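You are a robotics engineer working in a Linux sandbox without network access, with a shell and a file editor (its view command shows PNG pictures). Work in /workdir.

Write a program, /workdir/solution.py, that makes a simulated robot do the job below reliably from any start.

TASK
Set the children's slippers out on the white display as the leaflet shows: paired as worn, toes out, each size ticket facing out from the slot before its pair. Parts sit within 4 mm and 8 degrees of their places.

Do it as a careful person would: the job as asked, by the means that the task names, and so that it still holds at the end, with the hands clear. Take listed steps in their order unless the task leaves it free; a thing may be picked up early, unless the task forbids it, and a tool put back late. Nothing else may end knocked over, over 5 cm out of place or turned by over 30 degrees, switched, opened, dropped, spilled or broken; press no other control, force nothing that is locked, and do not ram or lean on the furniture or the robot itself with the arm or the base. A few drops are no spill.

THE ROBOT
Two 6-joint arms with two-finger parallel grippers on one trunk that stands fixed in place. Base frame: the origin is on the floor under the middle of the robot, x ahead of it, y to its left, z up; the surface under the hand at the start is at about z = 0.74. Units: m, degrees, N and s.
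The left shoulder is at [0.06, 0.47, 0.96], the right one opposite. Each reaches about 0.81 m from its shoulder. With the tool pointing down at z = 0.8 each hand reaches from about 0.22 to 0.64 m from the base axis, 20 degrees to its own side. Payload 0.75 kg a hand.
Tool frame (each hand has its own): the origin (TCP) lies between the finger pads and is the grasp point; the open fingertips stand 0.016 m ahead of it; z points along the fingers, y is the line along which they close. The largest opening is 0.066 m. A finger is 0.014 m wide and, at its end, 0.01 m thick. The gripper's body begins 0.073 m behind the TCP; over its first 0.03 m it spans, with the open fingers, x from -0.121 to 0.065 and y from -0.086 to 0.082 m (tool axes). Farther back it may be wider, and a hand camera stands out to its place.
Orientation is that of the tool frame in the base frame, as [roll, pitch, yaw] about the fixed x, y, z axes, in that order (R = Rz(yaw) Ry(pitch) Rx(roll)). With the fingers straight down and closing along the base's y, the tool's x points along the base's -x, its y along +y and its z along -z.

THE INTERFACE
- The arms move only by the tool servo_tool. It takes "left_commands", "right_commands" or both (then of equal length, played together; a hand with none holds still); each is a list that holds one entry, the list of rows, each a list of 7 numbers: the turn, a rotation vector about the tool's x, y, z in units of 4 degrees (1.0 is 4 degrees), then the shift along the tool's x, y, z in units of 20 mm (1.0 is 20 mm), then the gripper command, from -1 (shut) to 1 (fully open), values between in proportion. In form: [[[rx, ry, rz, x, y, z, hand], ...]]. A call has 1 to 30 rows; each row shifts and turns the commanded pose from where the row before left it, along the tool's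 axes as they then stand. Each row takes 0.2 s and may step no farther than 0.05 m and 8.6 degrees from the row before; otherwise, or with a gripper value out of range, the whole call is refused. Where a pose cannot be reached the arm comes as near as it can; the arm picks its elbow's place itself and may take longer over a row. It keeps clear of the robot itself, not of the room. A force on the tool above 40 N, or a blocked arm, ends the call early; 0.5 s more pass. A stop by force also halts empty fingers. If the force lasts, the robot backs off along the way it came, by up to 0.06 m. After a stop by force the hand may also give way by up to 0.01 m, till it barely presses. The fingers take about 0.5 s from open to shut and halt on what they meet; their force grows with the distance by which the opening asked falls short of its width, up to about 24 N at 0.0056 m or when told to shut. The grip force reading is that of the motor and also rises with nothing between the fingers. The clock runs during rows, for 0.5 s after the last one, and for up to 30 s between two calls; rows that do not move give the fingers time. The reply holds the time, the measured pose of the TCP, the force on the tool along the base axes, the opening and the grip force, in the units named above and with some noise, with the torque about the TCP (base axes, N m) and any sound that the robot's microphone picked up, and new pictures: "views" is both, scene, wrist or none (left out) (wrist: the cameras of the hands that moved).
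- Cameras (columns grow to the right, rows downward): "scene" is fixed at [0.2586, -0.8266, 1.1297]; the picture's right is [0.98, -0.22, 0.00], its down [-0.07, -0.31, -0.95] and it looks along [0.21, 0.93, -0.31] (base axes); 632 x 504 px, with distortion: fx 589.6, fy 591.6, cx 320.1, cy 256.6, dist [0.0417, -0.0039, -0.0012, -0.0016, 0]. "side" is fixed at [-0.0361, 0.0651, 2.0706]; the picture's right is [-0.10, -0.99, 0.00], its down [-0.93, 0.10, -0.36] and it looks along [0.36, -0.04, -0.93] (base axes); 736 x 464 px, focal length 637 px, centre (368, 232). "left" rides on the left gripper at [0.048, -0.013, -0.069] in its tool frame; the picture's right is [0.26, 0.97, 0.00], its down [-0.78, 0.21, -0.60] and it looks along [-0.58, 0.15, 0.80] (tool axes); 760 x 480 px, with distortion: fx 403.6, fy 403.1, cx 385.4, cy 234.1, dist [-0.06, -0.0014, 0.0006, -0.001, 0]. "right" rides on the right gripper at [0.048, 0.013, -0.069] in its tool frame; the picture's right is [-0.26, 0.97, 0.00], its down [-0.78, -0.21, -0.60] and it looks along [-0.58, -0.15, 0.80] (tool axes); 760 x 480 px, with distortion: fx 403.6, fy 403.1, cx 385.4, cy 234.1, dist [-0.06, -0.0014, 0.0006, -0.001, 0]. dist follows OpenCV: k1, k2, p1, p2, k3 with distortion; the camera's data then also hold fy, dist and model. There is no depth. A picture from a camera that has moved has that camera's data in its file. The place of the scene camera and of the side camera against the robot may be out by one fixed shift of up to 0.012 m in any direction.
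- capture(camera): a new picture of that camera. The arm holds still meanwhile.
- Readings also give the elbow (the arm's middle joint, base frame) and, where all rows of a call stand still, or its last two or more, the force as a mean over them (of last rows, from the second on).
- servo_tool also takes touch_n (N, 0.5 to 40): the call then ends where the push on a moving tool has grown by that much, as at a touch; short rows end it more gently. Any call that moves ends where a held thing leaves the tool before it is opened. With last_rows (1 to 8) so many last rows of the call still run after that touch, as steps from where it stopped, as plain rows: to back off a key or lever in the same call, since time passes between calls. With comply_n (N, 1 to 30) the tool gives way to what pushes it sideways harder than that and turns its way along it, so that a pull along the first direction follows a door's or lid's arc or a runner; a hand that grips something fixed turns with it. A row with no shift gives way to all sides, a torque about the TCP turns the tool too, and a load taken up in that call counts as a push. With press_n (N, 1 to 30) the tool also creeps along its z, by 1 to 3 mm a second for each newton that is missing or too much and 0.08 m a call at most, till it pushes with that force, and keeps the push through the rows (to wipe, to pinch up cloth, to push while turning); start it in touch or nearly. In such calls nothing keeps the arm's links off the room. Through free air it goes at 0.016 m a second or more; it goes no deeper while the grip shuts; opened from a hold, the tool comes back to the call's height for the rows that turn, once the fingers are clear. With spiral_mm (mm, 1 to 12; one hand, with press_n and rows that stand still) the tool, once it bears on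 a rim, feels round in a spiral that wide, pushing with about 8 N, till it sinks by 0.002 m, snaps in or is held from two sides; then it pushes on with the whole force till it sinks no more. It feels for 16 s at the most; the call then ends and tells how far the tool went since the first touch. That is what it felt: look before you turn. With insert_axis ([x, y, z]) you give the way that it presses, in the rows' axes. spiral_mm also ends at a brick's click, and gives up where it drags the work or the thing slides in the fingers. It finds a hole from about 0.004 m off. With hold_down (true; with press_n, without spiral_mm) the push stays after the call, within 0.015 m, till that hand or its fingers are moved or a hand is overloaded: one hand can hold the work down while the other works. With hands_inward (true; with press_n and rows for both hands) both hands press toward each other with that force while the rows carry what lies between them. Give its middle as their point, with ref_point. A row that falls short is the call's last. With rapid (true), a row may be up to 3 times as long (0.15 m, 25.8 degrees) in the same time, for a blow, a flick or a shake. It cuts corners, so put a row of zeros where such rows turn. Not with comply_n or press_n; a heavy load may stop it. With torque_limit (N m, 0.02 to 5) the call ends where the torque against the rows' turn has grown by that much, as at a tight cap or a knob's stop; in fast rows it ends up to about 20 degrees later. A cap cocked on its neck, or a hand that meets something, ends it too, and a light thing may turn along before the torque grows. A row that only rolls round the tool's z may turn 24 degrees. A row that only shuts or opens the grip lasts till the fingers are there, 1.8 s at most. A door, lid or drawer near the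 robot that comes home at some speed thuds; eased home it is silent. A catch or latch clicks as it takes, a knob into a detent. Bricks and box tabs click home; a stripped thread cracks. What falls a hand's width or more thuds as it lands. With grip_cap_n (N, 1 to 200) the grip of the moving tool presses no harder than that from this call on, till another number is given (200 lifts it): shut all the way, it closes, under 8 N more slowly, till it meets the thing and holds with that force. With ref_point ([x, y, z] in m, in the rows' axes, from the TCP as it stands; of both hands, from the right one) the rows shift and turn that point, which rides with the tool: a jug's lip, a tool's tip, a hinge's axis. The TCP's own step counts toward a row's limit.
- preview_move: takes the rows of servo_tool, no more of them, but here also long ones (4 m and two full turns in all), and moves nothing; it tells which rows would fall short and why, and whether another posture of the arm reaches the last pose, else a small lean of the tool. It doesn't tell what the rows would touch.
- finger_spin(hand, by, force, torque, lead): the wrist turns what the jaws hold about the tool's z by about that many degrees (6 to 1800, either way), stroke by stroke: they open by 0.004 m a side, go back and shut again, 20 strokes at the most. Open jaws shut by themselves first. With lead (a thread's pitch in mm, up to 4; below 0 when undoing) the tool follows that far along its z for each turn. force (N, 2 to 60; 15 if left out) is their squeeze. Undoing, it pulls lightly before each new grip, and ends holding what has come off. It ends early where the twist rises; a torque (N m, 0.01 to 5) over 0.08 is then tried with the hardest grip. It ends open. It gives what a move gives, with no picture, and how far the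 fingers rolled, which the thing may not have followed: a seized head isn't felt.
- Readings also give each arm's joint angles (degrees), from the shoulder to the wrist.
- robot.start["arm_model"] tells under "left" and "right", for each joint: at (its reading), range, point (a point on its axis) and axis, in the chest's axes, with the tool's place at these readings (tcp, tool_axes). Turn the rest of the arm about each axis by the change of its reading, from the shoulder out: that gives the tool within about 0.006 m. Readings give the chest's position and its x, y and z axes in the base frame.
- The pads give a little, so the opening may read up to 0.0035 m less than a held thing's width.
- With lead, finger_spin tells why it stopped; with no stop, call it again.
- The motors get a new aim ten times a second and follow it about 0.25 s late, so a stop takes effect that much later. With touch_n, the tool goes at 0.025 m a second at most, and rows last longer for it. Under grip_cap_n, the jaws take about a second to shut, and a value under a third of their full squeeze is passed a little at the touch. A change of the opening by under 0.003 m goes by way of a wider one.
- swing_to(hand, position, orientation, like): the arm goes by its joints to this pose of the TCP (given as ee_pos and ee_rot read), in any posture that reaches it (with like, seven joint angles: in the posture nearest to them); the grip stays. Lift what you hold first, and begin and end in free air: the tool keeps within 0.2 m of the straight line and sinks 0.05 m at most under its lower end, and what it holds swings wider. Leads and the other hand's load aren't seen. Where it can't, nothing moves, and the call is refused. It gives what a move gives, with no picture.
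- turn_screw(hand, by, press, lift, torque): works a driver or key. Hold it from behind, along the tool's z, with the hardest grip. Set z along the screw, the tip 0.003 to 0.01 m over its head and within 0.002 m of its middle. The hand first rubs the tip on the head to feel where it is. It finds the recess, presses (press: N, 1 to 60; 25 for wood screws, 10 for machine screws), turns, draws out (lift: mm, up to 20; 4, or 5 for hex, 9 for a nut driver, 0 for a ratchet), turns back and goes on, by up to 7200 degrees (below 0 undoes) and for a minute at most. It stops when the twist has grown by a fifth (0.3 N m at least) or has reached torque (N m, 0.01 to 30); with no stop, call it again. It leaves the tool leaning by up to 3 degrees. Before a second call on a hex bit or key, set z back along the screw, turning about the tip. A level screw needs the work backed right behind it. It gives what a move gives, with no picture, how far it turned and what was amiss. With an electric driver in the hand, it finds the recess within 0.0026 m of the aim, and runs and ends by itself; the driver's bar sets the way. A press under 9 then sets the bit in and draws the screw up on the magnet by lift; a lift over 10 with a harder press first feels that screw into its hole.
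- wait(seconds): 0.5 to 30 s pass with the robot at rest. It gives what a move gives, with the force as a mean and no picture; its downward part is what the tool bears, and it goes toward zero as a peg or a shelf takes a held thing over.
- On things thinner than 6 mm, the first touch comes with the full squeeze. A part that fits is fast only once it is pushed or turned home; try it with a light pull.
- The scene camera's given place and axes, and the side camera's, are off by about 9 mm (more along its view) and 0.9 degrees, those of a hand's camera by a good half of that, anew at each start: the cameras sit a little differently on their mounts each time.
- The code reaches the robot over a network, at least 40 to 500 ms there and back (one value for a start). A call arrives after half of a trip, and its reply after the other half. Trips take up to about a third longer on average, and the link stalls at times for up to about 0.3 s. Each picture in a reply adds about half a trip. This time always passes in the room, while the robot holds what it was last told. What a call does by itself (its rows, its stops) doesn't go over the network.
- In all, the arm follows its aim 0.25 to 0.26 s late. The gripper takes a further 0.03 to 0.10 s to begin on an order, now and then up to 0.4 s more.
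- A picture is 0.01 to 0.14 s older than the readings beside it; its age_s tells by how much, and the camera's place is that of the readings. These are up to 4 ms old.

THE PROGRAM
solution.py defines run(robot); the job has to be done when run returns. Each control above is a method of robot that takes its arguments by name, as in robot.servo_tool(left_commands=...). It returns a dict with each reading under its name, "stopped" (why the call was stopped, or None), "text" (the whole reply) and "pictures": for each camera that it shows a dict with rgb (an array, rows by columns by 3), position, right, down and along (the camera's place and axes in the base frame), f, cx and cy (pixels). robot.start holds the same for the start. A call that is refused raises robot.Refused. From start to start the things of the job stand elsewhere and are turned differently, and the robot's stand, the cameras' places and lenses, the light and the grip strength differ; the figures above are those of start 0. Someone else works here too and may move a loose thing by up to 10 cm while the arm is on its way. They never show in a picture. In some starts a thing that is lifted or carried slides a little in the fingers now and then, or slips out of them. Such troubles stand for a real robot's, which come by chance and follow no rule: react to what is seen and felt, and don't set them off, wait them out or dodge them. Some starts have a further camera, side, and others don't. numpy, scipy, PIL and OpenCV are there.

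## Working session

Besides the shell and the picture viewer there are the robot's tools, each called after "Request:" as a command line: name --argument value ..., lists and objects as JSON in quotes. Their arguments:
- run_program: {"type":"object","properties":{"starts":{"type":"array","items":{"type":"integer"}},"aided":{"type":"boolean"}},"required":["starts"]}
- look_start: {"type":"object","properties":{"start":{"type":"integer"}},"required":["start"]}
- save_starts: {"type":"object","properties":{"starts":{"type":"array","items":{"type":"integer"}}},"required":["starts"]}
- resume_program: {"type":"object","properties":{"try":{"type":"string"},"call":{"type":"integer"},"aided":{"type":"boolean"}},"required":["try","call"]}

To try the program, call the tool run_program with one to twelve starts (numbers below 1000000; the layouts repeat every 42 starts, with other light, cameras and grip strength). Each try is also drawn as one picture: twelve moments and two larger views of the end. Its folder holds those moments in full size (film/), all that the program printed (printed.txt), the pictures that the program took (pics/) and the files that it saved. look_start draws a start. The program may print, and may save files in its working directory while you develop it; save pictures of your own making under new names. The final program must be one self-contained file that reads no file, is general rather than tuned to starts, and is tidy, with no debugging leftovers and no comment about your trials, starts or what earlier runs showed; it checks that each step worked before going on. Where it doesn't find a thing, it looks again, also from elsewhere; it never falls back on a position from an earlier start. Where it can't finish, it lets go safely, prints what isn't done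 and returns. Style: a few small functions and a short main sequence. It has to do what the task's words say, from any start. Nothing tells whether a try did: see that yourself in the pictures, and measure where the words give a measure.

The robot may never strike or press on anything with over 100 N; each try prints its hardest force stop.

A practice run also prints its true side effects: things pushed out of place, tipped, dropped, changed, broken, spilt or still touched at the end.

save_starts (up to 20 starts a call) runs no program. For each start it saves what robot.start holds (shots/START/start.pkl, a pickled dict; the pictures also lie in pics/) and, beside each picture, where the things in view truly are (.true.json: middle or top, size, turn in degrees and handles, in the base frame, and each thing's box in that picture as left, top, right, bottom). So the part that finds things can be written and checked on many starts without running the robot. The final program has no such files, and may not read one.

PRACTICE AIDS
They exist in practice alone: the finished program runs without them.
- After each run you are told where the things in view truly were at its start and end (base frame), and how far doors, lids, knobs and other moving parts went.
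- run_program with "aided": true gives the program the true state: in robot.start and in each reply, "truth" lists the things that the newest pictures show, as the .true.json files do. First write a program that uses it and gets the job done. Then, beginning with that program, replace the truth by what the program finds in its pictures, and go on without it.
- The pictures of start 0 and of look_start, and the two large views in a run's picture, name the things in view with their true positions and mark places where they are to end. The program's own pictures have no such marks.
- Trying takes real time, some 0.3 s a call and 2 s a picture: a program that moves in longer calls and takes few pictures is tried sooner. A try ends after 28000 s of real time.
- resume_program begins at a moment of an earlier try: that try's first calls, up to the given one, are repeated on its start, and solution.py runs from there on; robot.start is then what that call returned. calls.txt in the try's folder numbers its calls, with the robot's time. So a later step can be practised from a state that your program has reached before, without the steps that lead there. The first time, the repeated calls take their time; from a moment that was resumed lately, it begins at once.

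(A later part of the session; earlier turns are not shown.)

```bash
cd /workdir; cat src/e_ways.py src/f_survey.py src/g_scene.py
```

```text
# ---------------------------------------------------------------- getting about

HEADROOM = 0.026
Shot = namedtuple("Shot", "arm picture joints opening")


def raised(arm, tool, height):
    """The pose lifted, and drawn in toward the shoulder if the arm needs that."""
    inward = unit((arm.shoulder - tool[:3, 3]) * [1, 1, 0])
    options = [moved(tool, height * (UP + share * inward)) for share in (0, 0.08, 0.16, 0.3, 0.6)]
    return next((option for option in options if arm.reaches(option)), None)


def backed(tool, distance=0.07):
    return tool @ pose([0, 0, -distance])


def find_way(arm, relief, start, end, points):
    """The lowest free way, up, across and down, for the gripper and its load, or None."""
    for first, last in sorted(itertools.product((0, 0.03, 0.05, 0.07, 0.09, 0.12, 0.18), repeat=2), key=sum):
        up, over = raised(arm, start, first) if first else start, raised(arm, end, last) if last else end
        if up is None or over is None or min(relief.clearance(tool, points, wide=True) for tool in (up, over)) < HEADROOM:
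            continue
        middle = arm.sweep(up, over)
        if all(relief.clearance(tool, points, wide=True) >= HEADROOM for tool in middle):
            return (between(start, up) + [up] if first else []) + middle + ([over] + between(over, end) if last else [])
    return None


def move(arm, relief, goal, load=()):
    way = find_way(arm, relief, arm.goal, goal, np.vstack([gripper_points(arm.opening), *load]))
    if way is None:
        raise Trouble(f"no free way for the {arm.side} arm")
    arm.lead = np.zeros(6)
    arm.go(way)


def park(arm, relief):
    if norm(offset(arm.goal, arm.home)) > 0.01:
        move(arm, relief, arm.home)


def travel(arm, relief, goal, load=()):
    """Moves one arm over the table, with the other out of its way."""
    park(arm.other, relief)
    move(arm, relief, goal, load)


def take_shot(arm):
    return Shot(arm, arm.robot.capture(camera=arm.side)["pictures"][arm.side], arm.joints(), arm.read("grip_width"))


def develop(shot):
    """The view of a shot, placed by the arm's calibration, with the fingers taken out."""
    arm, given = shot.arm, camera_frame(shot.picture)
    view = View(shot.picture, arm.camera(shot.joints, given, arm.errors))
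    view.shade -= arm.white
    view.tool = arm.correction(shot.joints, arm.errors) @ given @ inv(arm.lens_mount)
    for finger in finger_points(shot.opening):
        view.hide(apply(view.tool, finger))
    return view


def look(arm):
    return develop(take_shot(arm))


def aim_camera(arm, target, distance, slant, bearing, roll):
    """The tool pose that shows the target a little above the fingers.

    The camera stands off by slant toward bearing; roll is where its picture's foot points.
    """
    along = -turn(2, bearing) @ turn(1, slant) @ UP
    right = unit(np.cross(turn(2, roll)[:, 0], along))
    axes = np.c_[right, np.cross(along, right), along] @ turn(0, -8 * DEG)
    return pose(target - distance * along, axes) @ inv(arm.lens_mount)


def viewpoints(arm, relief, frame, side, distance):
    """Tool poses that show a thing, with a cost that favours those from this side of it and along its length."""
    target, side, now = frame[:3, 3] + 0.025 * UP, frame[:3, :3] @ unit(np.array(side)), arm.inverse(arm.tool)
    bearings = [np.arctan2(way[1], way[0]) for way in (arm.shoulder - target, side)[:1 + (side[2] < 0.97)]]
    found, points = [], gripper_points(FULL_OPENING)
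    for slant, bearing, roll in grid(np.arange(0, 70, 10) * DEG, bearings, np.arange(0, 360, 20) * DEG):
        tool = aim_camera(arm, target, distance, slant, bearing, heading(frame) + roll)
        if arm.reaches(tool) and relief.clearance(tool, points, wide=True) > HEADROOM:
            askew = norm(side - turn(2, bearing) @ turn(1, slant) @ UP)
            found.append((4 * askew + abs(np.sin(roll)) + 0.5 * np.abs(arm.inverse(tool) - now).max(), arm, tool))
    return found


def look_at(arms, relief, frame, side=UP, distance=0.21, unlike=()):
    """The best view of a place that these arms can take, and that differs from some earlier ones."""
    choices = [(cost, arm, tool) for one in arms for cost, arm, tool in viewpoints(one, relief, frame, side, distance)
               if all(norm(offset(tool, view.tool)[3:]) > 30 * DEG for view in unlike)]
    if not choices:
        raise Trouble("no arm has a view of that place")
    _, arm, tool = min(choices, key=lambda choice: choice[0])
    arm.opening = FULL_OPENING
    travel(arm, relief, tool)
    arm.go([], rest=2)
    return look(arm)


# ---------------------------------------------------------------- survey and calibration

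# For the right arm, mirrored for the left: target x, y and distance in cm, slant, bearing, roll.
SURVEY = [(42, -42, 28, 0, 0, 0), (60, -36, 30, 30, 180, 0), (53, -35, 26, 26, 270, 330), (42, -35, 26, 30, 300, 210),
          (46, -30, 26, 30, 210, 150), (42, -30, 28, 0, 0, 90), (42, -20, 26, 30, 0, 150), (50, -10, 26, 30, 120, 180),
          (42, 0, 26, 30, 180, 120), (60, -15, 30, 30, 180, 330), (42, -18, 28, 0, 0, 330), (42, -6, 28, 0, 0, 270),
          (60, 3, 30, 30, 200, 270)]
ERROR_SPREAD = np.r_[np.full(6, 1.5 * DEG), np.full(3, 0.006), np.full(3, 0.5 * DEG)]


def survey(arm):
    """Shots of the table from many postures."""
    relief, mirror, shots = Relief([CLUTTER]), -SIDES[arm.side], []
    for x, y, distance, slant, bearing, roll in SURVEY:
        target = np.array([x, mirror * y, 77]) / 100
        travel(arm, relief, aim_camera(arm, target, distance / 100, slant * DEG, mirror * bearing * DEG, mirror * roll * DEG))
        arm.go([], rest=2)
        shots.append(take_shot(arm))
    return shots


def features(view):
    """Directions, in the camera's axes, of the distinct spots of a picture, and what they look like."""
    grey = (255 * (view.rgb.mean(2) / 255) ** 0.7).astype(np.uint8)
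    spots, marks = cv2.SIFT_create(1200, contrastThreshold=0.015).detectAndCompute(grey, None)
    slopes = view.slopes(np.array([spot.pt for spot in spots]) - 0.25)
    return unit(np.c_[slopes, np.ones(len(spots))]), np.sqrt(marks / marks.sum(1, keepdims=True))


def common_spots(views, found, most=80):
    """Pairs of directions toward spots that look alike in two views and lie at about the same place."""
    (rays, marks), (other_rays, other_marks) = found
    likeness = marks @ other_marks.T
    best, (runner_up, winner) = likeness.argmax(1), np.partition(likeness, -2, axis=1)[:, -2:].T
    pairs = np.stack([rays, other_rays[best]], 1)
    places = [view.on_level(pairs[:, k] @ view.frame[:3, :3].T, 0.78) for k, view in enumerate(views)]
    good = ((1 - winner < 0.64 * (1 - runner_up)) & (likeness.argmax(0)[best] == np.arange(len(best)))
            & (norm(rays - other_rays[best], axis=1) > 0.02) & (norm(places[0] - places[1], axis=1) < 0.09))
    return pairs[np.flatnonzero(good)[np.argsort(-winner[good])[:most * (good.sum() >= 8)]]]


def calibrate(arms, shots):
    """Sets the errors of both arms so that the rays to each common spot meet."""
    views, given = [develop(shot) for shot in shots], [camera_frame(shot.picture) for shot in shots]
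    found, index, rays = [features(view) for view in views], [], []
    for i, j in itertools.combinations(range(len(shots)), 2):
        rays.append(common_spots((views[i], views[j]), (found[i], found[j])))
        index += [(i, j)] * len(rays[-1])
    index, rays = np.array(index), np.vstack(rays)

    def misses(errors):
        errors = dict(zip(arms, errors.reshape(2, -1) * ERROR_SPREAD))
        frames = np.array([shot.arm.camera(shot.joints, frame, errors[shot.arm]) for shot, frame in zip(shots, given)])
        one, other = np.einsum("nkij,nkj->kni", frames[index, :3, :3], rays)
        base = frames[index[:, 1], :3, 3] - frames[index[:, 0], :3, 3]
        planes = np.cross(base, one), np.cross(base, other)
        return np.sum(planes[0] * other, 1) / norm(np.hstack(planes), axis=1)

    errors = np.zeros(24)
    for scale in np.geomspace(0.05, 0.002, 14):
        miss = misses(errors)
        slopes = np.array([misses(errors + 1e-4 * step) - miss for step in np.eye(24)]) / 1e-4
        weighted = slopes / (scale ** 2 + miss ** 2) / 10
        errors -= np.linalg.solve(weighted @ slopes.T + np.eye(24), weighted @ miss + errors)
    for arm, found in zip(arms, errors.reshape(2, -1)):
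        arm.errors = found * ERROR_SPREAD
    return np.median(np.abs(misses(errors)))


# ---------------------------------------------------------------- finding things

SEEN = 0.6  # the least support for a thing that counts as found
JOLT = np.r_[0.007, 0.007, 0.005, np.full(3, 10 * DEG)]


class Scene:
    """Where things are. Slippers go by (kind, foot), tickets by (kind, "ticket")."""

    def __init__(self):
        self.display = self.tray = self.holder = None
        self.things, self.lost = {}, {}  # the poses of the things found, and the last ones of the others
        self.checked = set()  # the things seen from close by since they were last moved
        self.tries, self.searches = Counter(), Counter()  # times set on its place; times sought in vain

    def relief(self, without=()):
        clouds = [apply(frame, SKINS[key]) for key, frame in self.things.items() if key not in without]
        fixtures = (self.display, DISPLAY_TOP), (self.tray, TRAY_TOP), (self.tray, NEIGHBOURS), (self.holder, HOLDER_TOP)
        return Relief(clouds + [apply(frame, points) for frame, points in fixtures if frame is not None])

    def lose(self, key):
        if key in self.things:
            self.lost[key] = self.things.pop(key)
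        self.checked.discard(key)

    def standing(self, place, yaw):
        """The pose of a thing that stands there: on the deck, in the tray or on the table."""
        x, y, _ = apply(inv(self.display), place)
        if 0 < x < 0.185 and abs(y) < 0.317:
            base, level = self.display, DECK_Z
        else:
            inside = np.all(np.abs(apply(inv(self.tray), place)[:2]) < TRAY_INSIDE)
            base, level = self.tray, TRAY_FLOOR * inside
        return base @ pose([*apply(inv(base), place)[:2], level], turn(2, yaw - heading(base)))

    def goal(self, key):
        kind, part = key
        if part == "ticket":
            return self.display @ pose([SLOT_X, BAYS[kind] * MM, SLOT_FLOOR])
        return self.display @ pose([0.0925, (BAYS[kind] + 37.5 * FEET[part]) * MM, DECK_Z],
                                   turn(2, np.pi + FEET[part] * KINDS[kind].skew * DEG))

    def in_place(self, key):
        """Whether a thing is on its place; the margin grows a little with each try."""
        if key not in self.things:
            return False
        error = offset(self.goal(key), self.things[key])
        margin = min(2.0 + 0.4 * self.tries[key], 3.6) if key in SLIPPERS else 2.8
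        return norm(error[:3]) < margin * MM and norm(error[3:]) < 6.5 * DEG


def name(key):
    return f"{key[0]} ticket" if key in TICKETS else f"{key[1]} {key[0]} slipper"


def nearest(views, place, count):
    """The views that show a place best: steep and from close by."""
    showing = [view for view in views if view.sample(place[None, None])[1].all()]
    return sorted(showing, key=lambda view: norm((view.eye - place) * [2, 2, 1]))[:count]


def best_fits(shape, starts, views, reaches, relief, spread, count=1):
    return sorted((fit(shape, start, views, reaches, relief, spread) for start in starts), key=lambda found: -found.support)[:count]


def seek(shape, starts, views, relief, spread=STANDING, rounds=0):
    """The best fit from many rough poses; each round tries again round the best so far."""
    chance = np.random.default_rng(0)
    best = best_fits(shape, starts, views[:2], (12, 6), relief, spread, 3)
    best = best_fits(shape, [found.frame for found in best], views, (8, 5, 3, 2), relief, spread, 3)
    for _ in range(rounds):
        starts = [moved(found.frame, chance.normal(size=6) * np.minimum(JOLT, spread)) for found in best for _ in range(4)]
        best = sorted(best + best_fits(shape, starts, views, (8, 5, 3, 2), relief, spread, 3), key=lambda found: -found.support)[:3]
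    return best[0]


def colour_at(views, points):
    samples = [shade[seen] for shade, seen in (view.sample(points[None]) for view in views)]
    return np.median(np.vstack(samples), axis=0) if sum(map(len, samples)) > 8 else None


def colour_gap(colour, other):
    """How unlike two log colours are; the hue counts for more than the light."""
    light = np.mean(colour - other, axis=-1, keepdims=True)
    return np.abs(light[..., 0]) + 2.5 * norm(colour - other - light, axis=-1)


def has_colour(views, points, kind, colours):
    colour = colour_at(views, points)
    gaps = {} if colour is None else {other: colour_gap(colour, colours[other]) for other in colours}
    return bool(gaps) and min(gaps, key=gaps.get) == kind and gaps[kind] < 0.5


def print_contrast(views, frame):
    """How strongly the price shows along the label of a ticket that would stand there."""
    samples = [view.sample(apply(frame, TICKET_PRICE)) for view in views if apply(inv(frame), view.eye)[0] < 0]
    return max([np.abs(shade[3:] - shade[:-3]).mean() for shade, seen in samples if seen.all()], default=0)


def is_there(key, found, views):
    """Whether a fit shows this thing: by its outline and colour, and a ticket also by its print."""
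    if key in SLIPPERS:
        vamp = apply(found.frame, SLIPPERS[key].points[22:34, 3:11].reshape(-1, 3))
        return found.support > SEEN and has_colour(views, vamp, key[0], SLIPPER_COLOURS)
    return (found.support > SEEN and print_contrast(views, found.frame) > 0.06
            and has_colour(views, apply(found.frame, TICKET_GROUND), key[0], TICKET_COLOURS))


def find_fixture(views, picture, pattern, edges, yaws):
    seed = search(picture, pattern, yaws * DEG)
    starts = [seed @ pose(shift * MM) for shift in grid((-10, 0, 10), (-5, 5), [0])]
    found, = best_fits(edges, starts, views, (8, 5, 3), None, STANDING * [1, 1, 3, 1, 1, 1])
    return fit(edges, found.frame, views, (3, 2, 1.5), None, STANDING * [1, 1, 3, 2, 2, 1])


def discs(scene, views, foot):
    """Places where the coloured mark of this foot shows, save in the slippers that are known."""
    places = []
    for view in views:
        red, green, blue = np.moveaxis(view.shade, 2, 0)
        mask = green - np.maximum(red, blue) > 0.13 if foot == "right" else 2 * np.minimum(red - green, 1) - np.abs(green - blue) > 0.85
        mask = cv2.morphologyEx(mask.astype(np.uint8) & view.free, cv2.MORPH_CLOSE, np.ones((7, 7)))
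        _, _, boxes, middles = cv2.connectedComponentsWithStats(mask)
        for (_, _, width, height, area), ray in zip(boxes[1:], view.rays(middles)[1:]):
            place = view.on_level(ray[None], 0.77)[0]
            place = view.on_level(ray[None], scene.standing(place, 0)[2, 3] + DISC[2])[0]
            pixel = norm(place - view.eye) / view.lens[0, 0] / MM
            if area * pixel ** 2 > 45 and max(width, height) * pixel < 34 and ray[2] < -0.7 and place[0] < scene.display[0, 3] + 0.19:
                places.append((area * pixel ** 2, place))
    known, kept = [apply(frame, DISC) for key, frame in scene.things.items() if key in SLIPPERS], []
    for _, place in sorted(places, key=lambda entry: -entry[0]):
        if all(norm(place - other) > 0.027 for other in known + kept):
            kept.append(place)
    return kept


def track(scene, key, views):
    """Corrects the place of a thing from new views, and tells whether it was there."""
    found = fit(SHAPES[key], scene.things[key], views, (7, 4, 2.5, 1.5), scene.relief([key]))
    there = is_there(key, found, views)
    if there:
        scene.things[key] = found.frame
    return there


def accept(scene, views, fits):
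    """Enters the best of these fits that show their things and lie clear of the others."""
    for found, key in sorted(fits, key=lambda entry: -entry[0].support):
        free = all(norm(offset(found.frame, other)[:3]) > 0.03 for other in scene.things.values())
        if key not in scene.things and free and is_there(key, found, nearest(views, found.frame[:3, 3] + 0.03 * UP, 5)):
            scene.things[key] = found.frame


def find_slippers(scene, views):
    """Seeks the missing slippers by their marks, standing flat."""
    relief = scene.relief()
    for foot in FEET:
        missing, fits = [(kind, foot) for kind in KINDS if (kind, foot) not in scene.things], []
        for disc in discs(scene, views, foot) if missing else []:
            starts = [scene.standing(disc - turn(2, yaw) @ DISC, yaw) for yaw in np.arange(0, 360, 15) * DEG]
            fits += [(seek(SLIPPERS[key], starts, nearest(views, disc, 5), relief), key) for key in missing]
        accept(scene, views, fits)


def patch_of_colour(scene, views, colour, half):
    """Where, apart from the known things, a patch of this colour and half size in mm shows best."""
    cells = grid(MAP_X, MAP_Y, [0])
    known = Relief([apply(frame, SKINS[key]) for key, frame in scene.things.items()])
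    free = (known.wide[known.cells(cells)] <= TABLE_Z + MM) & (cells[:, 0] < scene.display[0, 3] + 0.19)
    likeness = np.exp(-(colour_gap(mosaic(views, 0.78), colour) / 0.35) ** 2) * free.reshape(len(MAP_X), -1)
    return search(np.dstack([likeness] * 3), framed((0, 0), half, 20, (1, 0, 0)), np.arange(0, 180, 10) * DEG)


def find_stray_slipper(scene, views, key):
    """Seeks one slipper of a pair by its colour, however it lies."""
    patch = patch_of_colour(scene, views, SLIPPER_COLOURS[key[0]], (KINDS[key[0]].length / 2, 30))
    views, relief = nearest(views, patch[:3, 3] + 0.04 * UP, 5), scene.relief()
    flat = [scene.standing(apply(patch, [x, y, 0]), heading(patch) + yaw)
            for x, y, yaw in grid((-0.012, 0, 0.012), (-0.008, 0.008), (0, np.pi))]
    tilted = [start @ pose([0, 0, 0.035], turn(0, roll) @ turn(1, pitch)) @ pose([0, 0, -0.02])
              for start in flat for roll, pitch in grid((-0.45, 0, 0.45), (-0.25, 0, 0.25))]
    level, loose = seek(SLIPPERS[key], flat, views, relief, STANDING, 2), seek(SLIPPERS[key], tilted, views, relief, LOOSE, 4)
    accept(scene, views, [(level if level.support > loose.support - 0.05 else loose, key)])


def find_tickets(scene, views):
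    """Seeks the missing tickets in the holder's slots."""
    for start in (scene.holder @ slot for slot in HOLDER_SLOTS):
        near = nearest([view for view in views if apply(inv(start), view.eye)[0] < -0.04], start[:3, 3] + 0.035 * UP, 4)
        found = fit(TICKET, start, near, (4, 2.5, 1.5), scene.relief())
        accept(scene, near, [(found, key) for key in TICKETS])


def find_display(scene, arms, shots):
    views = [develop(shot) for shot in shots]
    found = find_fixture(views, mosaic(views, 0.77), DISPLAY_PATTERN, DISPLAY_EDGES, np.arange(-9, 10, 1.5))
    if found.support < 0.7:
        raise Trouble("the display was not found")
    scene.display = found.frame
    deck = apply(scene.display, grid(np.arange(20, 170, 10), np.arange(-300, 300, 10), [DECK_Z / MM]) * MM)
    for arm in arms:
        arm.white += colour_at([view for view, shot in zip(views, shots) if shot.arm is arm], deck)


def find_tray_and_holder(scene, views):
    picture = mosaic(views, 0.755)
    tray = find_fixture(views, picture, TRAY_PATTERN, TRAY_EDGES, np.arange(-30, 31, 1.5))
    if tray.support < SEEN:
        raise Trouble("the tray was not found")
    scene.tray = tray.frame
    scene.holder = find_fixture(views, picture, HOLDER_PATTERN, HOLDER_EDGES, np.arange(-90, 90, 6)).frame


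def find_things(scene, views):
    """Follows the known things that these views show well, and seeks the others."""
    for key, frame in list(scene.things.items()):
        near = nearest(views, frame[:3, 3] + 0.03 * UP, 5)
        if key in SLIPPERS and len(near) >= 3 and not track(scene, key, near):
            scene.lose(key)
    find_slippers(scene, views)
    for kind, foot in SLIPPERS:
        if [(kind, other) in scene.things for other in FEET].count(True) == 1 and (kind, foot) not in scene.things:
            find_stray_slipper(scene, views, (kind, foot))
    if not all(key in scene.things for key in TICKETS):
        find_tickets(scene, views)
```

```bash
cd /workdir; cat src/h_plan.py src/i_moves.py src/k_main.py; cat dev2.py; cat tools/dv.py
```

```text
# ---------------------------------------------------------------- planning

Hold = namedtuple("Hold", "frame width cost")  # frame: of the tool, in that of the thing
Leg = namedtuple("Leg", "arm hold place")
GRAZING = 40  # the cost of a grip whose fingers brush another thing
# Where the fingertips take a slipper (x, z), and its width there; mm.
WAISTS = {"pink": (0, 15, 55), "purple": (0, 21, 58), "black": (-3, 25, 59), "grey": (-10, 29, 59)}
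TIP = pose([-0.002, 0, -FINGERTIP])
LEANING = 14 * DEG


def slipper_holds(kind):
    """Grips across the waist: from the toe's side or the heel's, pitched that way and leaning aside."""
    x, z, width = np.array(WAISTS[kind]) * MM
    holds = []
    for end, pitch, lean in grid((1, -1), (0, 12, 24, 34, 42, 50), np.arange(-36, 37, 6)):
        if end == 1 or (pitch <= 24 and abs(lean) <= 18):
            slanted = turn(2, np.pi * (end == 1)) @ turn(1, -pitch * DEG) @ POINTING_DOWN
            frame = (pose([x + 0.004 * (pitch > 30), 0, 0.018], turn(0, lean * DEG))
                     @ pose([0, 0, z - 0.018 + 0.004 * (abs(lean) / 36) ** 2], slanted) @ TIP)
            holds.append(Hold(frame, width, (pitch / 35) ** 2 + (lean / 16) ** 2 + 0.2 * (end < 0)))
    return holds


def ticket_holds():
    """Grips on the two side edges, from the front."""
    return [Hold(pose([0, 0, 0.029], turn(1, -pitch * DEG) @ POINTING_DOWN) @ pose([-0.005, 0, -0.014]), 0.0495, ((pitch - 25) / 20) ** 2)
            for pitch in np.arange(5, 60, 5)]


def grip_cost(arm, fixtures, relief, tool, points):
    """What speaks against a tool pose: a stretched arm, and things in the gripper's way."""
    if not arm.reaches(tool) or not arm.reaches(backed(tool)):
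        return np.inf
    cost = (max(arm.inverse(tool)[1] - 58 * DEG, 0) / (6 * DEG)) ** 2
    for obstacles, price in ((relief, 0), (fixtures, GRAZING)):
        if all(obstacles.clearance(backed(tool, gap), points) > 0.001 for gap in (0, 0.015, 0.035)):
            return cost + price - 500 * min(relief.clearance(tool, points), 0)
    return np.inf


def is_free(relief, key, place):
    """Whether a thing can stand there, with a little room round it."""
    body = SKINS[key][::7]
    return relief.clearance(place, (body + 0.002 * unit(body)) * [1, 1, 0]) > -0.003


def slipper_stops(scene):
    in_tray = [scene.tray @ pose([0, y, TRAY_FLOOR], turn(2, yaw)) for y, yaw in grid(np.arange(-0.345, 0.35, 0.015), (0, np.pi))]
    return in_tray + [scene.display @ pose([0.08, y * MM, DECK_Z], turn(2, np.pi)) for y in BAYS.values()]


def ticket_stops(scene):
    """Poses that lean on the inside of the tray's far wall."""
    foot = TRAY_INSIDE[0] - 0.0015 / np.cos(LEANING) - 0.0217 * np.tan(LEANING)
    return [scene.tray @ pose([foot, y, TRAY_FLOOR + 0.0015 * np.sin(LEANING)], turn(1, LEANING)) for y in np.arange(-0.24, 0.25, 0.02)]


def plan(scene, arms, key):
    """The cost of the best way of a thing to its place, and its legs; between them it is gripped anew."""
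    fixtures, relief = scene.relief(scene.things), scene.relief([key])
    holds = slipper_holds(key[0]) if key in SLIPPERS else ticket_holds()
    grips, points = list(itertools.product(arms, holds)), gripper_points(min(holds[0].width + 0.011, FULL_OPENING))

    def costs(place):
        return [hold.cost + 3 + grip_cost(arm, fixtures, relief, place @ hold.frame, points) for arm, hold in grips]

    places = [scene.things[key], scene.goal(key)]
    if key in SLIPPERS and not is_free(relief, key, places[1]):
        return np.inf, []
    table = np.array([costs(place) for place in places])
    if table.max(0).min() > 6 and np.isfinite(table.min(1)).all():
        places += [stop for stop in slipper_stops(scene) if is_free(relief, key, stop)] if key in SLIPPERS else ticket_stops(scene)
        table = np.vstack([table] + [costs(place) for place in places[2:]])
    legs = np.maximum(table[:, None], table[None]) + 0.1 * np.minimum(table[:, None], table[None])
    totals, before = dijkstra(np.where(np.isfinite(legs.min(2)), legs.min(2), 0), indices=0, return_predecessors=True)
    route, node = [], 1
    while np.isfinite(totals[1]) and node:
        route.insert(0, Leg(*grips[legs[before[node], node].argmin()], places[node]))
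        node = before[node]
    return totals[1], route


# ---------------------------------------------------------------- moving things

def inspect(scene, arms, key):
    """Looks at a thing from close by and corrects its place."""
    frame, relief = scene.things[key], scene.relief()
    views = [look_at(arms, relief, frame, *([(-1, 0, 1), 0.17] if key in TICKETS else []))]
    if key in SLIPPERS and scene.in_place(key):
        views.append(look_at(arms, relief, frame, unlike=views))
    if not track(scene, key, views):
        scene.lose(key)
        raise Trouble(f"the {name(key)} is not where it was")
    scene.checked.add(key)


def take(scene, key, leg):
    """Closes the fingers on a thing."""
    arm, hold = leg.arm, leg.hold
    tool = scene.things[key] @ hold.frame
    arm.opening = min(hold.width + 0.011, FULL_OPENING)
    travel(arm, scene.relief(), backed(tool))
    scene.checked.discard(key)
    if fit(SHAPES[key], scene.things[key], [look(arm)], (5, 3, 2), scene.relief([key])).support < 0.45:
        raise Trouble(f"the {name(key)} has moved")
    arm.approach(tool, -tool[:3, 2], (45, 22))
    arm.trim(tool[:3, :2].T, 0.001)
    width = arm.grip(0, grip_cap_n=20)
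    arm.load, arm.held = key, inv(hold.frame @ pose(apply(inv(tool), arm.tool[:3, 3]) * [1, 0, 1]))
    if abs(width - hold.width) > 0.008:
        raise Trouble(f"the {name(key)} is not well in the fingers")


def bring_over(scene, arm, place, height):
    """Carries the load to above a place, and gives the direction from which it is to come down."""
    tool = place @ inv(arm.held)
    over = raised(arm, tool, height)
    if over is None:
        raise Trouble(f"the {arm.side} arm does not reach over that place")
    travel(arm, scene.relief([arm.load]), over, [apply(arm.held, SKINS[arm.load][::7])])
    return unit(over[:3, 3] - tool[:3, 3])


def release(scene, arm, place):
    arm.grip(arm.read("grip_width") + 0.009)
    scene.things[arm.load], arm.load = place, None
    arm.slide(backed(arm.goal))


def put_slipper(scene, arm, place):
    away = bring_over(scene, arm, place, 0.045)
    arm.approach(moved(place @ inv(arm.held), 0.001 * UP), away, (28, 12))
    arm.trim(np.eye(3)[:2], 0.001)
    release(scene, arm, place)


def gauge_ticket(arm):
    """Sees how the ticket sits in the fingers."""
    view = look(arm)
    found = fit(TICKET, view.tool @ arm.held, [view], (5, 3, 1.5, 1), None, LOOSE)
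    if not is_there(arm.load, found, [view]):
        raise Trouble(f"the {name(arm.load)} does not show in the fingers")
    arm.held = inv(view.tool) @ found.frame


def lean_ticket(scene, arm, place):
    bring_over(scene, arm, moved(place, np.array([-0.01, 0, 0])), 0.045)
    gauge_ticket(arm)
    arm.approach(moved(place @ inv(arm.held), np.array([-0.0005, 0, 0.0005])), unit(np.array([-0.3, 0, 1])), (28, 12))
    release(scene, arm, place)


def slot_ticket(scene, arm, place):
    bring_over(scene, arm, place, 0.05)
    gauge_ticket(arm)
    raise SystemExit


def carry(scene, key, leg):
    take(scene, key, leg)
    final = norm(offset(leg.place, scene.goal(key))) < 1e-6
    scene.tries[key] += final
    (put_slipper if key in SLIPPERS else slot_ticket if final else lean_ticket)(scene, leg.arm, leg.place)


def let_go(scene, arm):
    """Sets down what the fingers still hold, and takes the hand clear."""
    if arm.load is not None:
        key, arm.load = arm.load, None
        if arm.grip(0) > 0.02:
            drop = scene.relief([key]).clearance(arm.tool, np.vstack([apply(arm.held, SKINS[key]), gripper_points(arm.read("grip_width"))]))
            arm.follow(between(arm.goal, moved(arm.goal, -max(drop, 0) * UP), 0.008))
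            arm.grip(arm.read("grip_width") + 0.009)
        scene.things[key] = arm.tool @ arm.held
        scene.lose(key)
    if scene.relief().clearance(arm.tool, gripper_points(arm.opening), wide=True) < 0.07:
        clear = backed(arm.goal) if arm.reaches(backed(arm.goal)) else raised(arm, arm.goal, 0.07)
        arm.follow(between(arm.goal, arm.goal if clear is None else clear, 0.012))


# ---------------------------------------------------------------- the job

STEPS = [[(kind, foot) for kind in pair for foot in FEET] for pair in (("pink", "purple"), ("black", "grey"))] + [TICKETS]
WORK_AREA = np.array([[0.32, -0.46, TABLE_Z], [0.66, 0.46, TABLE_Z]])


def get_bearings(scene, arms):
    """Calibrates the arms on a survey of the table, and finds what is on it."""
    for arm in arms:
        park(arm, Relief([CLUTTER]))
    shots = [shot for arm in arms for shot in survey(arm)]
    if calibrate(arms, shots) > 0.003:
        raise Trouble("the pictures do not agree")
    find_display(scene, arms, shots)
    views = [develop(shot) for shot in shots]
    find_tray_and_holder(scene, views)
    find_things(scene, views)


def look_for(scene, arms, key):
    """Looks for a missing thing: round its last place, then farther out, then all over the table."""
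    last, views = scene.lost.get(key, scene.holder if key in TICKETS else scene.tray)[:3, 3], []
    rings = [last + grid((-gap, gap), (-gap, gap), [0])[[0, 2, 3, 1]] for gap in (0.04, 0.11)]
    for spots in rings + [grid((0.38, 0.58), np.linspace(-0.4, 0.4, 6), [TABLE_Z])]:
        views += [look_at(arms, scene.relief(), pose(np.clip(spot, *WORK_AREA), turn(2, 0.8 * i)), UP, 0.28) for i, spot in enumerate(spots)]
        find_things(scene, views)
        if key in scene.things:
            return
    raise Trouble(f"the {name(key)} was not found")


def choose(scene, arms, keys):
    """The thing to move next, with its legs: slippers from the display's middle outward, tickets from the front."""
    plans = []
    for key in sorted(keys, key=lambda key: abs(scene.goal(key)[1, 3]) if key in SLIPPERS else scene.things[key][0, 3]):
        plans.append((*plan(scene, arms, key), key))
        if plans[-1][0] < GRAZING:
            break
    _, legs, key = min(plans, key=lambda entry: entry[0])
    if not legs:
        raise Trouble(f"there is no way to bring the {name(key)} to its place")
    return key, legs


def advance(scene, arms, keys):
    """Does the next thing that is needed to have these things in place: seeks, checks or moves one."""
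    missing = [key for key in SHAPES if key not in scene.things and scene.searches[key] < 2]
    unchecked = [key for key in keys if scene.in_place(key) and key not in scene.checked]
    astray = [key for key in keys if key in scene.things and not scene.in_place(key)]
    if missing:
        scene.searches[missing[0]] += 1
        look_for(scene, arms, missing[0])
        scene.searches[missing[0]] = 0
    elif unchecked:
        inspect(scene, arms, unchecked[0])
    elif astray:
        key, legs = choose(scene, arms, astray)
        before = scene.things[key]
        inspect(scene, [legs[0].arm], key)
        if not scene.in_place(key) and norm(offset(before, scene.things[key])[:3]) < 0.005:
            carry(scene, key, legs[0])
    return bool(missing or unchecked or astray)


def set_out(scene, arms, keys):
    """Works until these things have been seen in their places, or too much has gone wrong."""
    setbacks = 0
    for _ in range(70):
        try:
            if setbacks > 10 or not advance(scene, arms, keys):
                return
        except Trouble as trouble:
            print(f"Setback: {trouble}.")
            setbacks += 1
            for arm in arms:
                let_go(scene, arm)


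def run(robot):
    arms, scene = [Arm(robot, side) for side in SIDES], Scene()
    arms[0].other, arms[1].other = arms[1], arms[0]
    try:
        get_bearings(scene, arms)
        for count in range(len(STEPS)):
            set_out(scene, arms, sum(STEPS[:count + 1], []))
        scene.checked.clear()
        set_out(scene, arms, list(SHAPES))
        for arm in arms:
            park(arm, scene.relief())
    except Trouble as trouble:
        print(f"Giving up: {trouble}.")
    undone = [name(key) for key in SHAPES if not scene.in_place(key)]
    print("Not in place: " + ", ".join(undone) if undone else "All slippers and tickets are in place.")


# ======== dev wrapper
import pickle, time, os, glob, traceback, inspect as _insp
class _Log:
    def append(s,r):
        with open('logs.pkl','ab') as f: pickle.dump(r,f)
LOG=_Log();MOVES=[];STATES=[];CTX={}
def fmt(e): return np.round(np.r_[e[:3]*1e3,np.degrees(e[3:])],1).tolist()
def sk(k): return k[0][:2]+k[1][0].upper()
def note(*a):
    r=CTX['robot'];open('notes.txt','a').write('%d %.0f '%(r.n,r.last['time_s'])+' '.join(map(str,a))+'\n')
class Spy:
    def __init__(s,robot,n=0): s.robot=robot;s.start=s.last=robot.start;s.Refused=robot.Refused;s.n=n;LOG.append(dict(s.start,tag='start'));s.k=0
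    def servo_tool(s,**k): s.n+=1;s.last=s.robot.servo_tool(**k);return s.last
    def swing_to(s,**k): s.n+=1;s.last=s.robot.swing_to(**k);return s.last
    def wait(s,**k): s.n+=1;s.last=s.robot.wait(**k);return s.last
    def capture(s,**k):
        s.n+=1;r=s.robot.capture(**k);st=[f.function for f in _insp.stack(0)[1:8]]
        tag=next((f for f in st if f not in('take_shot','look','look_at','<listcomp>')),'')
        LOG.append(dict(s.last,pictures=r['pictures'],truth=r.get('truth'),tag=tag,n=s.n,key=CTX.get('key')));return r
def save(): pickle.dump(MOVES,open('moves.pkl','wb'));pickle.dump(STATES,open('states.pkl','wb'))
_follow=Arm.follow
def follow(self,tools,rest=0,**o):
    a=self.aim;r=_follow(self,tools,rest,**o)
    MOVES.append(dict(side=self.side,n=self.robot.n,aim=self.aim,before=a,way=list(tools),reading=self.reading(),q=self.joints(),tool=self.tool,lead=self.lead.copy(),force=self.read('ft_force'),width=self.read('grip_width'),stopped=self.reply['stopped'],t=self.reply['time_s'],text=self.reply['text']))
    return r
Arm.follow=follow
def snap(scene,arms):
    STATES.append(pickle.loads(pickle.dumps(dict(n=arms[0].robot.n,scene=scene.__dict__,arms=[{k:({x:y for x,y in v.items() if x!='pictures'} if k=='reply' else v) for k,v in a.__dict__.items() if k not in('robot','other')} for a in arms]))))
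_advance,_carry,_inspect,_look_for,_let_go=advance,carry,inspect,look_for,let_go
def advance(scene,arms,keys):
    snap(scene,arms);CTX['scene']=scene
    if len(STATES)==1: pickle.dump(([a.errors for a in arms],[a.white for a in arms],scene.__dict__),open('state.pkl','wb'));note(len(scene.things),'things')
    return _advance(scene,arms,keys)
def carry(scene,key,leg):
    z=leg.hold.frame[:3,2];CTX['key']=key
    note('carry',sk(key),leg.arm.side,'%d/%d'%(round(np.degrees(np.arcsin(-z[0]))),round(np.degrees(np.arctan2(z[1],-z[2])))),scene.things[key][:3,3].round(3),'->',leg.place[:3,3].round(3));_carry(scene,key,leg)
def inspect(scene,arms,key):
    b=scene.things[key];CTX['key']=key;_inspect(scene,arms,key)
    note('  seen',sk(key),'change',fmt(offset(b,scene.things[key])),*(['ERR',fmt(offset(scene.goal(key),scene.things[key])),scene.in_place(key)] if norm(offset(scene.goal(key),scene.things[key])[:3])<.02 else []))
def look_for(scene,arms,key):
    CTX['key']=key;note('look_for',sk(key));_look_for(scene,arms,key);f=scene.things[key];note('  found',f[:3,3].round(3),'tilt %.0f'%np.degrees(np.arccos(min(1,f[2,2]))))
_Trouble=Trouble.__init__
def _ti(s,m): note('TROUBLE',m);_Trouble(s,m)
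Trouble.__init__=_ti
def restore(robot,run,n):
    best=None
    for d in glob.glob(f'/workdir/runs/{run}_*/'):
        if not os.path.exists(d+'states.pkl'): continue
        for st in pickle.load(open(d+'states.pkl','rb')):
            gap=sum(np.abs(np.subtract(a['reply'][a['side']+'_joint angles'],robot.start[a['side']+'_joint angles'])).max() for a in st['arms'])+.01*abs(max(a['reply']['time_s'] for a in st['arms'])-robot.start['time_s'])
            if best is None or gap<best[0]: best=gap,st,d
    gap,st,d=best;spy=CTX['robot']=Spy(robot,st['n']);scene=Scene();scene.__dict__.update(st['scene']);arms=[]
    for a in st['arms']:
        arm=Arm.__new__(Arm);arm.__dict__.update(a);arm.robot=spy;arms.append(arm)
    arms[0].other,arms[1].other=arms[1],arms[0];note('restored',d,st['n'],'gap %.2f'%gap);open('from.txt','w').write(d)
    return spy,scene,arms
_run=run
def run(robot):
    CTX['robot']=Spy(robot)
    try: _run(CTX['robot'])
    except SystemExit: pass
    except Exception: traceback.print_exc()
    finally: save()
import sys,glob,pickle,time,os;sys.path.insert(0,'/workdir/tools')
for f in sorted(glob.glob('/workdir/src/[a-y]_*.py')): exec(compile(open(f).read(),f,'exec'))
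exec(open('/workdir/dev0.py').read())
from mont import mont
from tr import truth,start
def gam(im,g=.65): return (255*(im/255.)**g).astype(np.uint8)
def log(run):
    if os.path.exists(rdir(run)+'log.pkl'): return pickle.load(open(rdir(run)+'log.pkl','rb'))
    L=[];f=open(rdir(run)+'logs.pkl','rb')
    while f.peek(1): L.append(pickle.load(f))
    return L
class Fake:
    def __init__(s,st): s.start=st
    def capture(s,camera): return s.r
def shots_of(L,st=None):
    R=Fake(L[0] if st is None else start(st));A={h:Arm(R,h) for h in SIDES};out=[]
    for r in L:
        h=next(iter(r['pictures']))
        if h not in A or r['tag']=='start': continue
        a=A[h];a.reply=R.r=r;out.append(take_shot(a));out[-1].picture['r']=r
    return list(A.values()),out
def dev(s):
    v=develop(s);v.r=s.picture['r'];v.tag=v.r['tag'];v.side=s.arm.side;v.shot=s;return v
def replay(L,st=0,errors=ERR0):
    A,S=shots_of(L,st)
    for a in A: a.errors=errors[a.side]
    return [dev(s) for s in S]
def loadrun(run):
    L=log(run);A,S=shots_of(L);f=rdir(run)+'err.pkl'
    if not os.path.exists(f): calibrate(A,S[:26]);pickle.dump([a.errors for a in A],open(f,'wb'))
    for a,e in zip(A,pickle.load(open(f,'rb'))): a.errors=e
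    T={}
    for r in L[:27]:
        for t in r.get('truth') or []: T[t['name']]=t
    return A,[dev(s) for s in S],T
def dots(im,v,P,c=(0,255,255),s=1,o=(0,0)):
    for u in v.project(P): cv2.circle(im,tuple(int(x) for x in np.round((u-o+.5)*s-.5)),0,c,-1)
def bgr(v): return gam(v.rgb[...,::-1]).copy()
def out(ims,cols,w=1520,name='a'): cv2.imwrite(f'/workdir/v/{name}.png',mont(ims,cols,w))
np.set_printoptions(precision=2,suppress=True,linewidth=160)
def rdir(run): return sorted(glob.glob(f'/workdir/runs/{run}*/'),key=len)[0]
U=np.r_[np.full(6,DEG),np.full(3,MM),np.full(3,DEG)]
R17=['017_start7','017_start40','017_start3','017_start36']
def loadstate(run):
    L=log(run);A,S=shots_of(L);e,w,d=pickle.load(open(rdir(run)+'state.pkl','rb'));sc=Scene();sc.__dict__.update(d)
    for a,x,y in zip(A,e,w): a.errors=x;a.white=y
    return A,S,sc
def outline(im,v,shape,frame,relief=None,c=(0,255,255)):
    p,n=shape.edges(apply(inv(frame),v.eye));p=apply(frame,p)
    if relief is not None: p=p[relief.in_sight(p,v.eye)]
    dots(im,v,p,c)
def moves(run,a=0,b=9999):
    for m in pickle.load(open(rdir(run)+'moves.pkl','rb')):
        if a<=m['n']<=b: print(m['n'],m['side'][0],m['t'],len(m['way']),'goal',(m['way'][-1][:3,3]*1e3).round(1) if m['way'] else '-','err',(offset(m['way'][-1],m['tool'])/U[6:]).round(1) if m['way'] else (m['tool'][:3,3]*1e3).round(1),'lead',(m['lead']/DEG).round(1),'F',m['force'],m['width'],(m['stopped'] or '')[:60])
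def timeline(run,tol=.0015):
    last={}
    for r in log(run):
        for t in r.get('truth') or []:
            n=t['name']
            if not('small' in n or 'ticket' in n or 'tray' in n): continue
            if n in last and (norm(np.subtract(t['centre'],last[n]['centre']))>tol or abs(t['yaw']-last[n]['yaw'])>1.5) and r['tag'] not in('held',): print(r.get('n'),r['tag'],n.replace('small ',''),last[n]['centre'],'->',t['centre'],t['yaw'],t.get('tilt'),'(seen',last[n]['n'],')')
            if r['tag'] not in('held',): last[n]=dict(t,n=r.get('n'))
def tkey(T,k): return next((t for t in T if k[0] in t['name'] and (k[1]+'-foot' in t['name'] and 'small' in t['name'] or k[1]=='ticket' and 'size ticket' in t['name'])),None)
def tframe(t): return pose([*t['centre'][:2],t['foot_top_z'][0]],turn(2,np.radians(t['yaw']-90)))
def align(sc,T):
    K=[k for k in sc.things if tkey(T,k)];P=np.array([tframe(tkey(T,k))[:3,3] for k in K]);Q=np.array([sc.things[k][:3,3] for k in K]);ok=norm(Q-P-np.median(Q-P,0),axis=1)<.011
    R=Rotation.align_vectors(Q[ok]-Q[ok].mean(0),P[ok]-P[ok].mean(0))[0].as_matrix();X=pose(Q[ok].mean(0)-R@P[ok].mean(0),R)
    return X,{k[0][:2]+k[1][0].upper():round(float(e),1) for k,e in zip(K,norm(apply(X,P)-Q,axis=1)*1e3)}
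def states(run): return pickle.load(open(rdir(run)+'states.pkl','rb'))
def state_at(run,n):
    st=[s for s in states(run) if s['n']<=n][-1];sc=Scene();sc.__dict__.update(st['scene']);A=[]
    for a in st['arms']:
        x=Arm.__new__(Arm);x.__dict__.update(a);A.append(x)
    A[0].other,A[1].other=A[1],A[0]
    return sc,A
def views_of(run,test=lambda r:True):
    A={a.side:a for a in state_at(run,99999)[1]};f=open(rdir(run)+'logs.pkl','rb')
    while f.peek(1):
        r=pickle.load(f)
        if r['tag']=='start' or not test(r): continue
        a=A[next(iter(r['pictures']))];a.reply=r;s=Shot(a,dict(r['pictures'][a.side],r=r),a.joints(),a.read('grip_width'));yield dev(s)
def sk(k): return k[0][:2]+k[1][0].upper()
```

```bash
cd /workdir; ls runs | tail -12; tail -n 40 runs/022_start0/notes.txt; tail -n 5 runs/022_start0/calls.txt; sed -n '368,395p' runs/022_start0/calls.txt
```

```text
019_start11
019_start32
020_start11
020_start21
021_start0
021_start17
022_start0
022_start11
022_start17
022_start21
022_start32
022_start36
309 685 carry grR left 0/0 [0.383 0.149 0.743] -> [0.385 0.033 0.743]
329 728   seen grR change [0.8, -0.7, -0.0, 0.0, 0.0, 0.9]
329 728 carry grR right 24/0 [0.386 0.032 0.743] -> [ 0.604 -0.119  0.77 ]
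348 766   seen grR change [0.9, -1.2, 0.1, 0.0, 0.0, -2.2] ERR [0.9, -1.2, 0.1, 0.0, 0.0, -2.2] True
351 772   seen grL change [-0.5, -0.8, -0.1, -0.0, -0.0, -0.4]
351 772 carry grL right 12/-6 [ 0.389 -0.336  0.745] -> [ 0.605 -0.194  0.77 ]
372 814   seen grL change [-0.1, 0.6, 0.0, -0.0, 0.0, 0.6] ERR [-0.1, 0.6, 0.0, -0.0, 0.0, 0.6] True
375 822   seen puT change [-0.7, 0.0, -0.3, 0.0, -0.0, -1.0]
375 822 carry puT right -30/0 [ 0.526 -0.333  0.746] -> [ 0.472 -0.016  0.743]
386 840 TROUBLE the purple ticket does not show in the fingers
390 848 look_for puT
456 985 TROUBLE the purple ticket was not found
456 985 look_for puT
524 1142 TROUBLE the purple ticket was not found
527 1150   seen puL change [-0.7, 0.5, -0.1, -0.0, -0.0, 0.3] ERR [0.3, 4.0, -0.3, -0.0, 0.0, -0.6] False
527 1150 carry puL left 24/0 [0.602 0.126 0.768] -> [0.601 0.122 0.769]
545 1183   seen puL change [0.9, -0.6, -0.1, -0.0, -0.0, 0.1] ERR [0.9, -0.6, -0.1, -0.0, -0.0, 0.1] True
548 1186   seen puR change [-1.7, 0.4, -0.1, 0.0, -0.0, -0.3] ERR [1.4, -0.1, -0.2, 0.0, 0.0, 0.1] True
551 1190   seen piL change [-1.8, -0.2, 0.1, 0.0, 0.0, -0.6] ERR [1.1, 1.7, -0.6, 0.0, 0.0, 0.9] True
555 1201   seen grT change [-1.4, -0.1, 0.1, -0.0, -0.0, -0.1]
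555 1201 carry grT right -25/0 [ 0.562 -0.332  0.747] -> [ 0.505 -0.158  0.744]
568 1220 TROUBLE the grey ticket does not show in the fingers
572 1227 look_for grT
636 1349 TROUBLE the grey ticket was not found
636 1349 look_for grT
701 1480 TROUBLE the grey ticket was not found
704 1489   seen puR change [-1.5, -0.4, -0.1, 0.0, -0.0, -0.5] ERR [1.8, -0.1, -0.3, 0.0, 0.0, 0.2] True
707 1493   seen piL change [-1.5, 0.4, 0.1, 0.0, 0.0, -0.4] ERR [1.1, 2.3, -0.8, 0.0, 0.0, 0.8] False
707 1493 carry piL left 0/0 [0.6   0.282 0.767] -> [0.599 0.28  0.768]
733 1533   seen piL change [-0.0, 2.0, 0.0, 0.0, 0.0, 0.3] ERR [-0.0, 2.0, 0.0, 0.0, 0.0, 0.3] True
737 1544   seen piT change [-1.7, -0.3, 0.1, -0.0, 0.0, 0.3]
737 1544 carry piT right -45/0 [ 0.597 -0.332  0.747] -> [0.472 0.004 0.743]
757 1584 TROUBLE the pink ticket is not where it was
757 1584 look_for piT
828 1752 TROUBLE the pink ticket was not found
828 1752 look_for piT
896 1902 TROUBLE the pink ticket was not found
899 1911   seen puR change [-1.0, -0.1, -0.0, 0.0, -0.0, -0.6] ERR [1.8, -0.0, -0.3, 0.0, 0.0, 0.2] True
904 1927   seen blT change [-2.6, -1.0, -0.1, -0.0, -0.0, 0.8]
904 1927 carry blT right -35/0 [ 0.633 -0.332  0.747] -> [0.503 0.    0.744]
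912 1937.4 s servo_tool
913 1938.6 s servo_tool
914 1940.3 s servo_tool
915 1946.1 s servo_tool
916 1946.4 s capture
368 809.4 s servo_tool
369 809.7 s capture
370 812.3 s servo_tool
371 813.6 s servo_tool
372 813.9 s capture
373 820.4 s servo_tool
374 821.6 s servo_tool
375 822.0 s capture
376 824.6 s servo_tool
377 824.9 s capture
378 826.6 s servo_tool
379 827.9 s servo_tool
380 829.1 s servo_tool
381 830.2 s servo_tool
382 831.3 s servo_tool
383 832.3 s servo_tool
384 834.0 s servo_tool
385 840.2 s servo_tool
386 840.5 s capture
387 842.0 s servo_tool
388 844.1 s servo_tool
389 845.6 s servo_tool
390 847.7 s servo_tool
391 850.2 s servo_tool
392 851.5 s servo_tool
393 851.8 s capture
394 855.9 s servo_tool
395 857.2 s servo_tool
```

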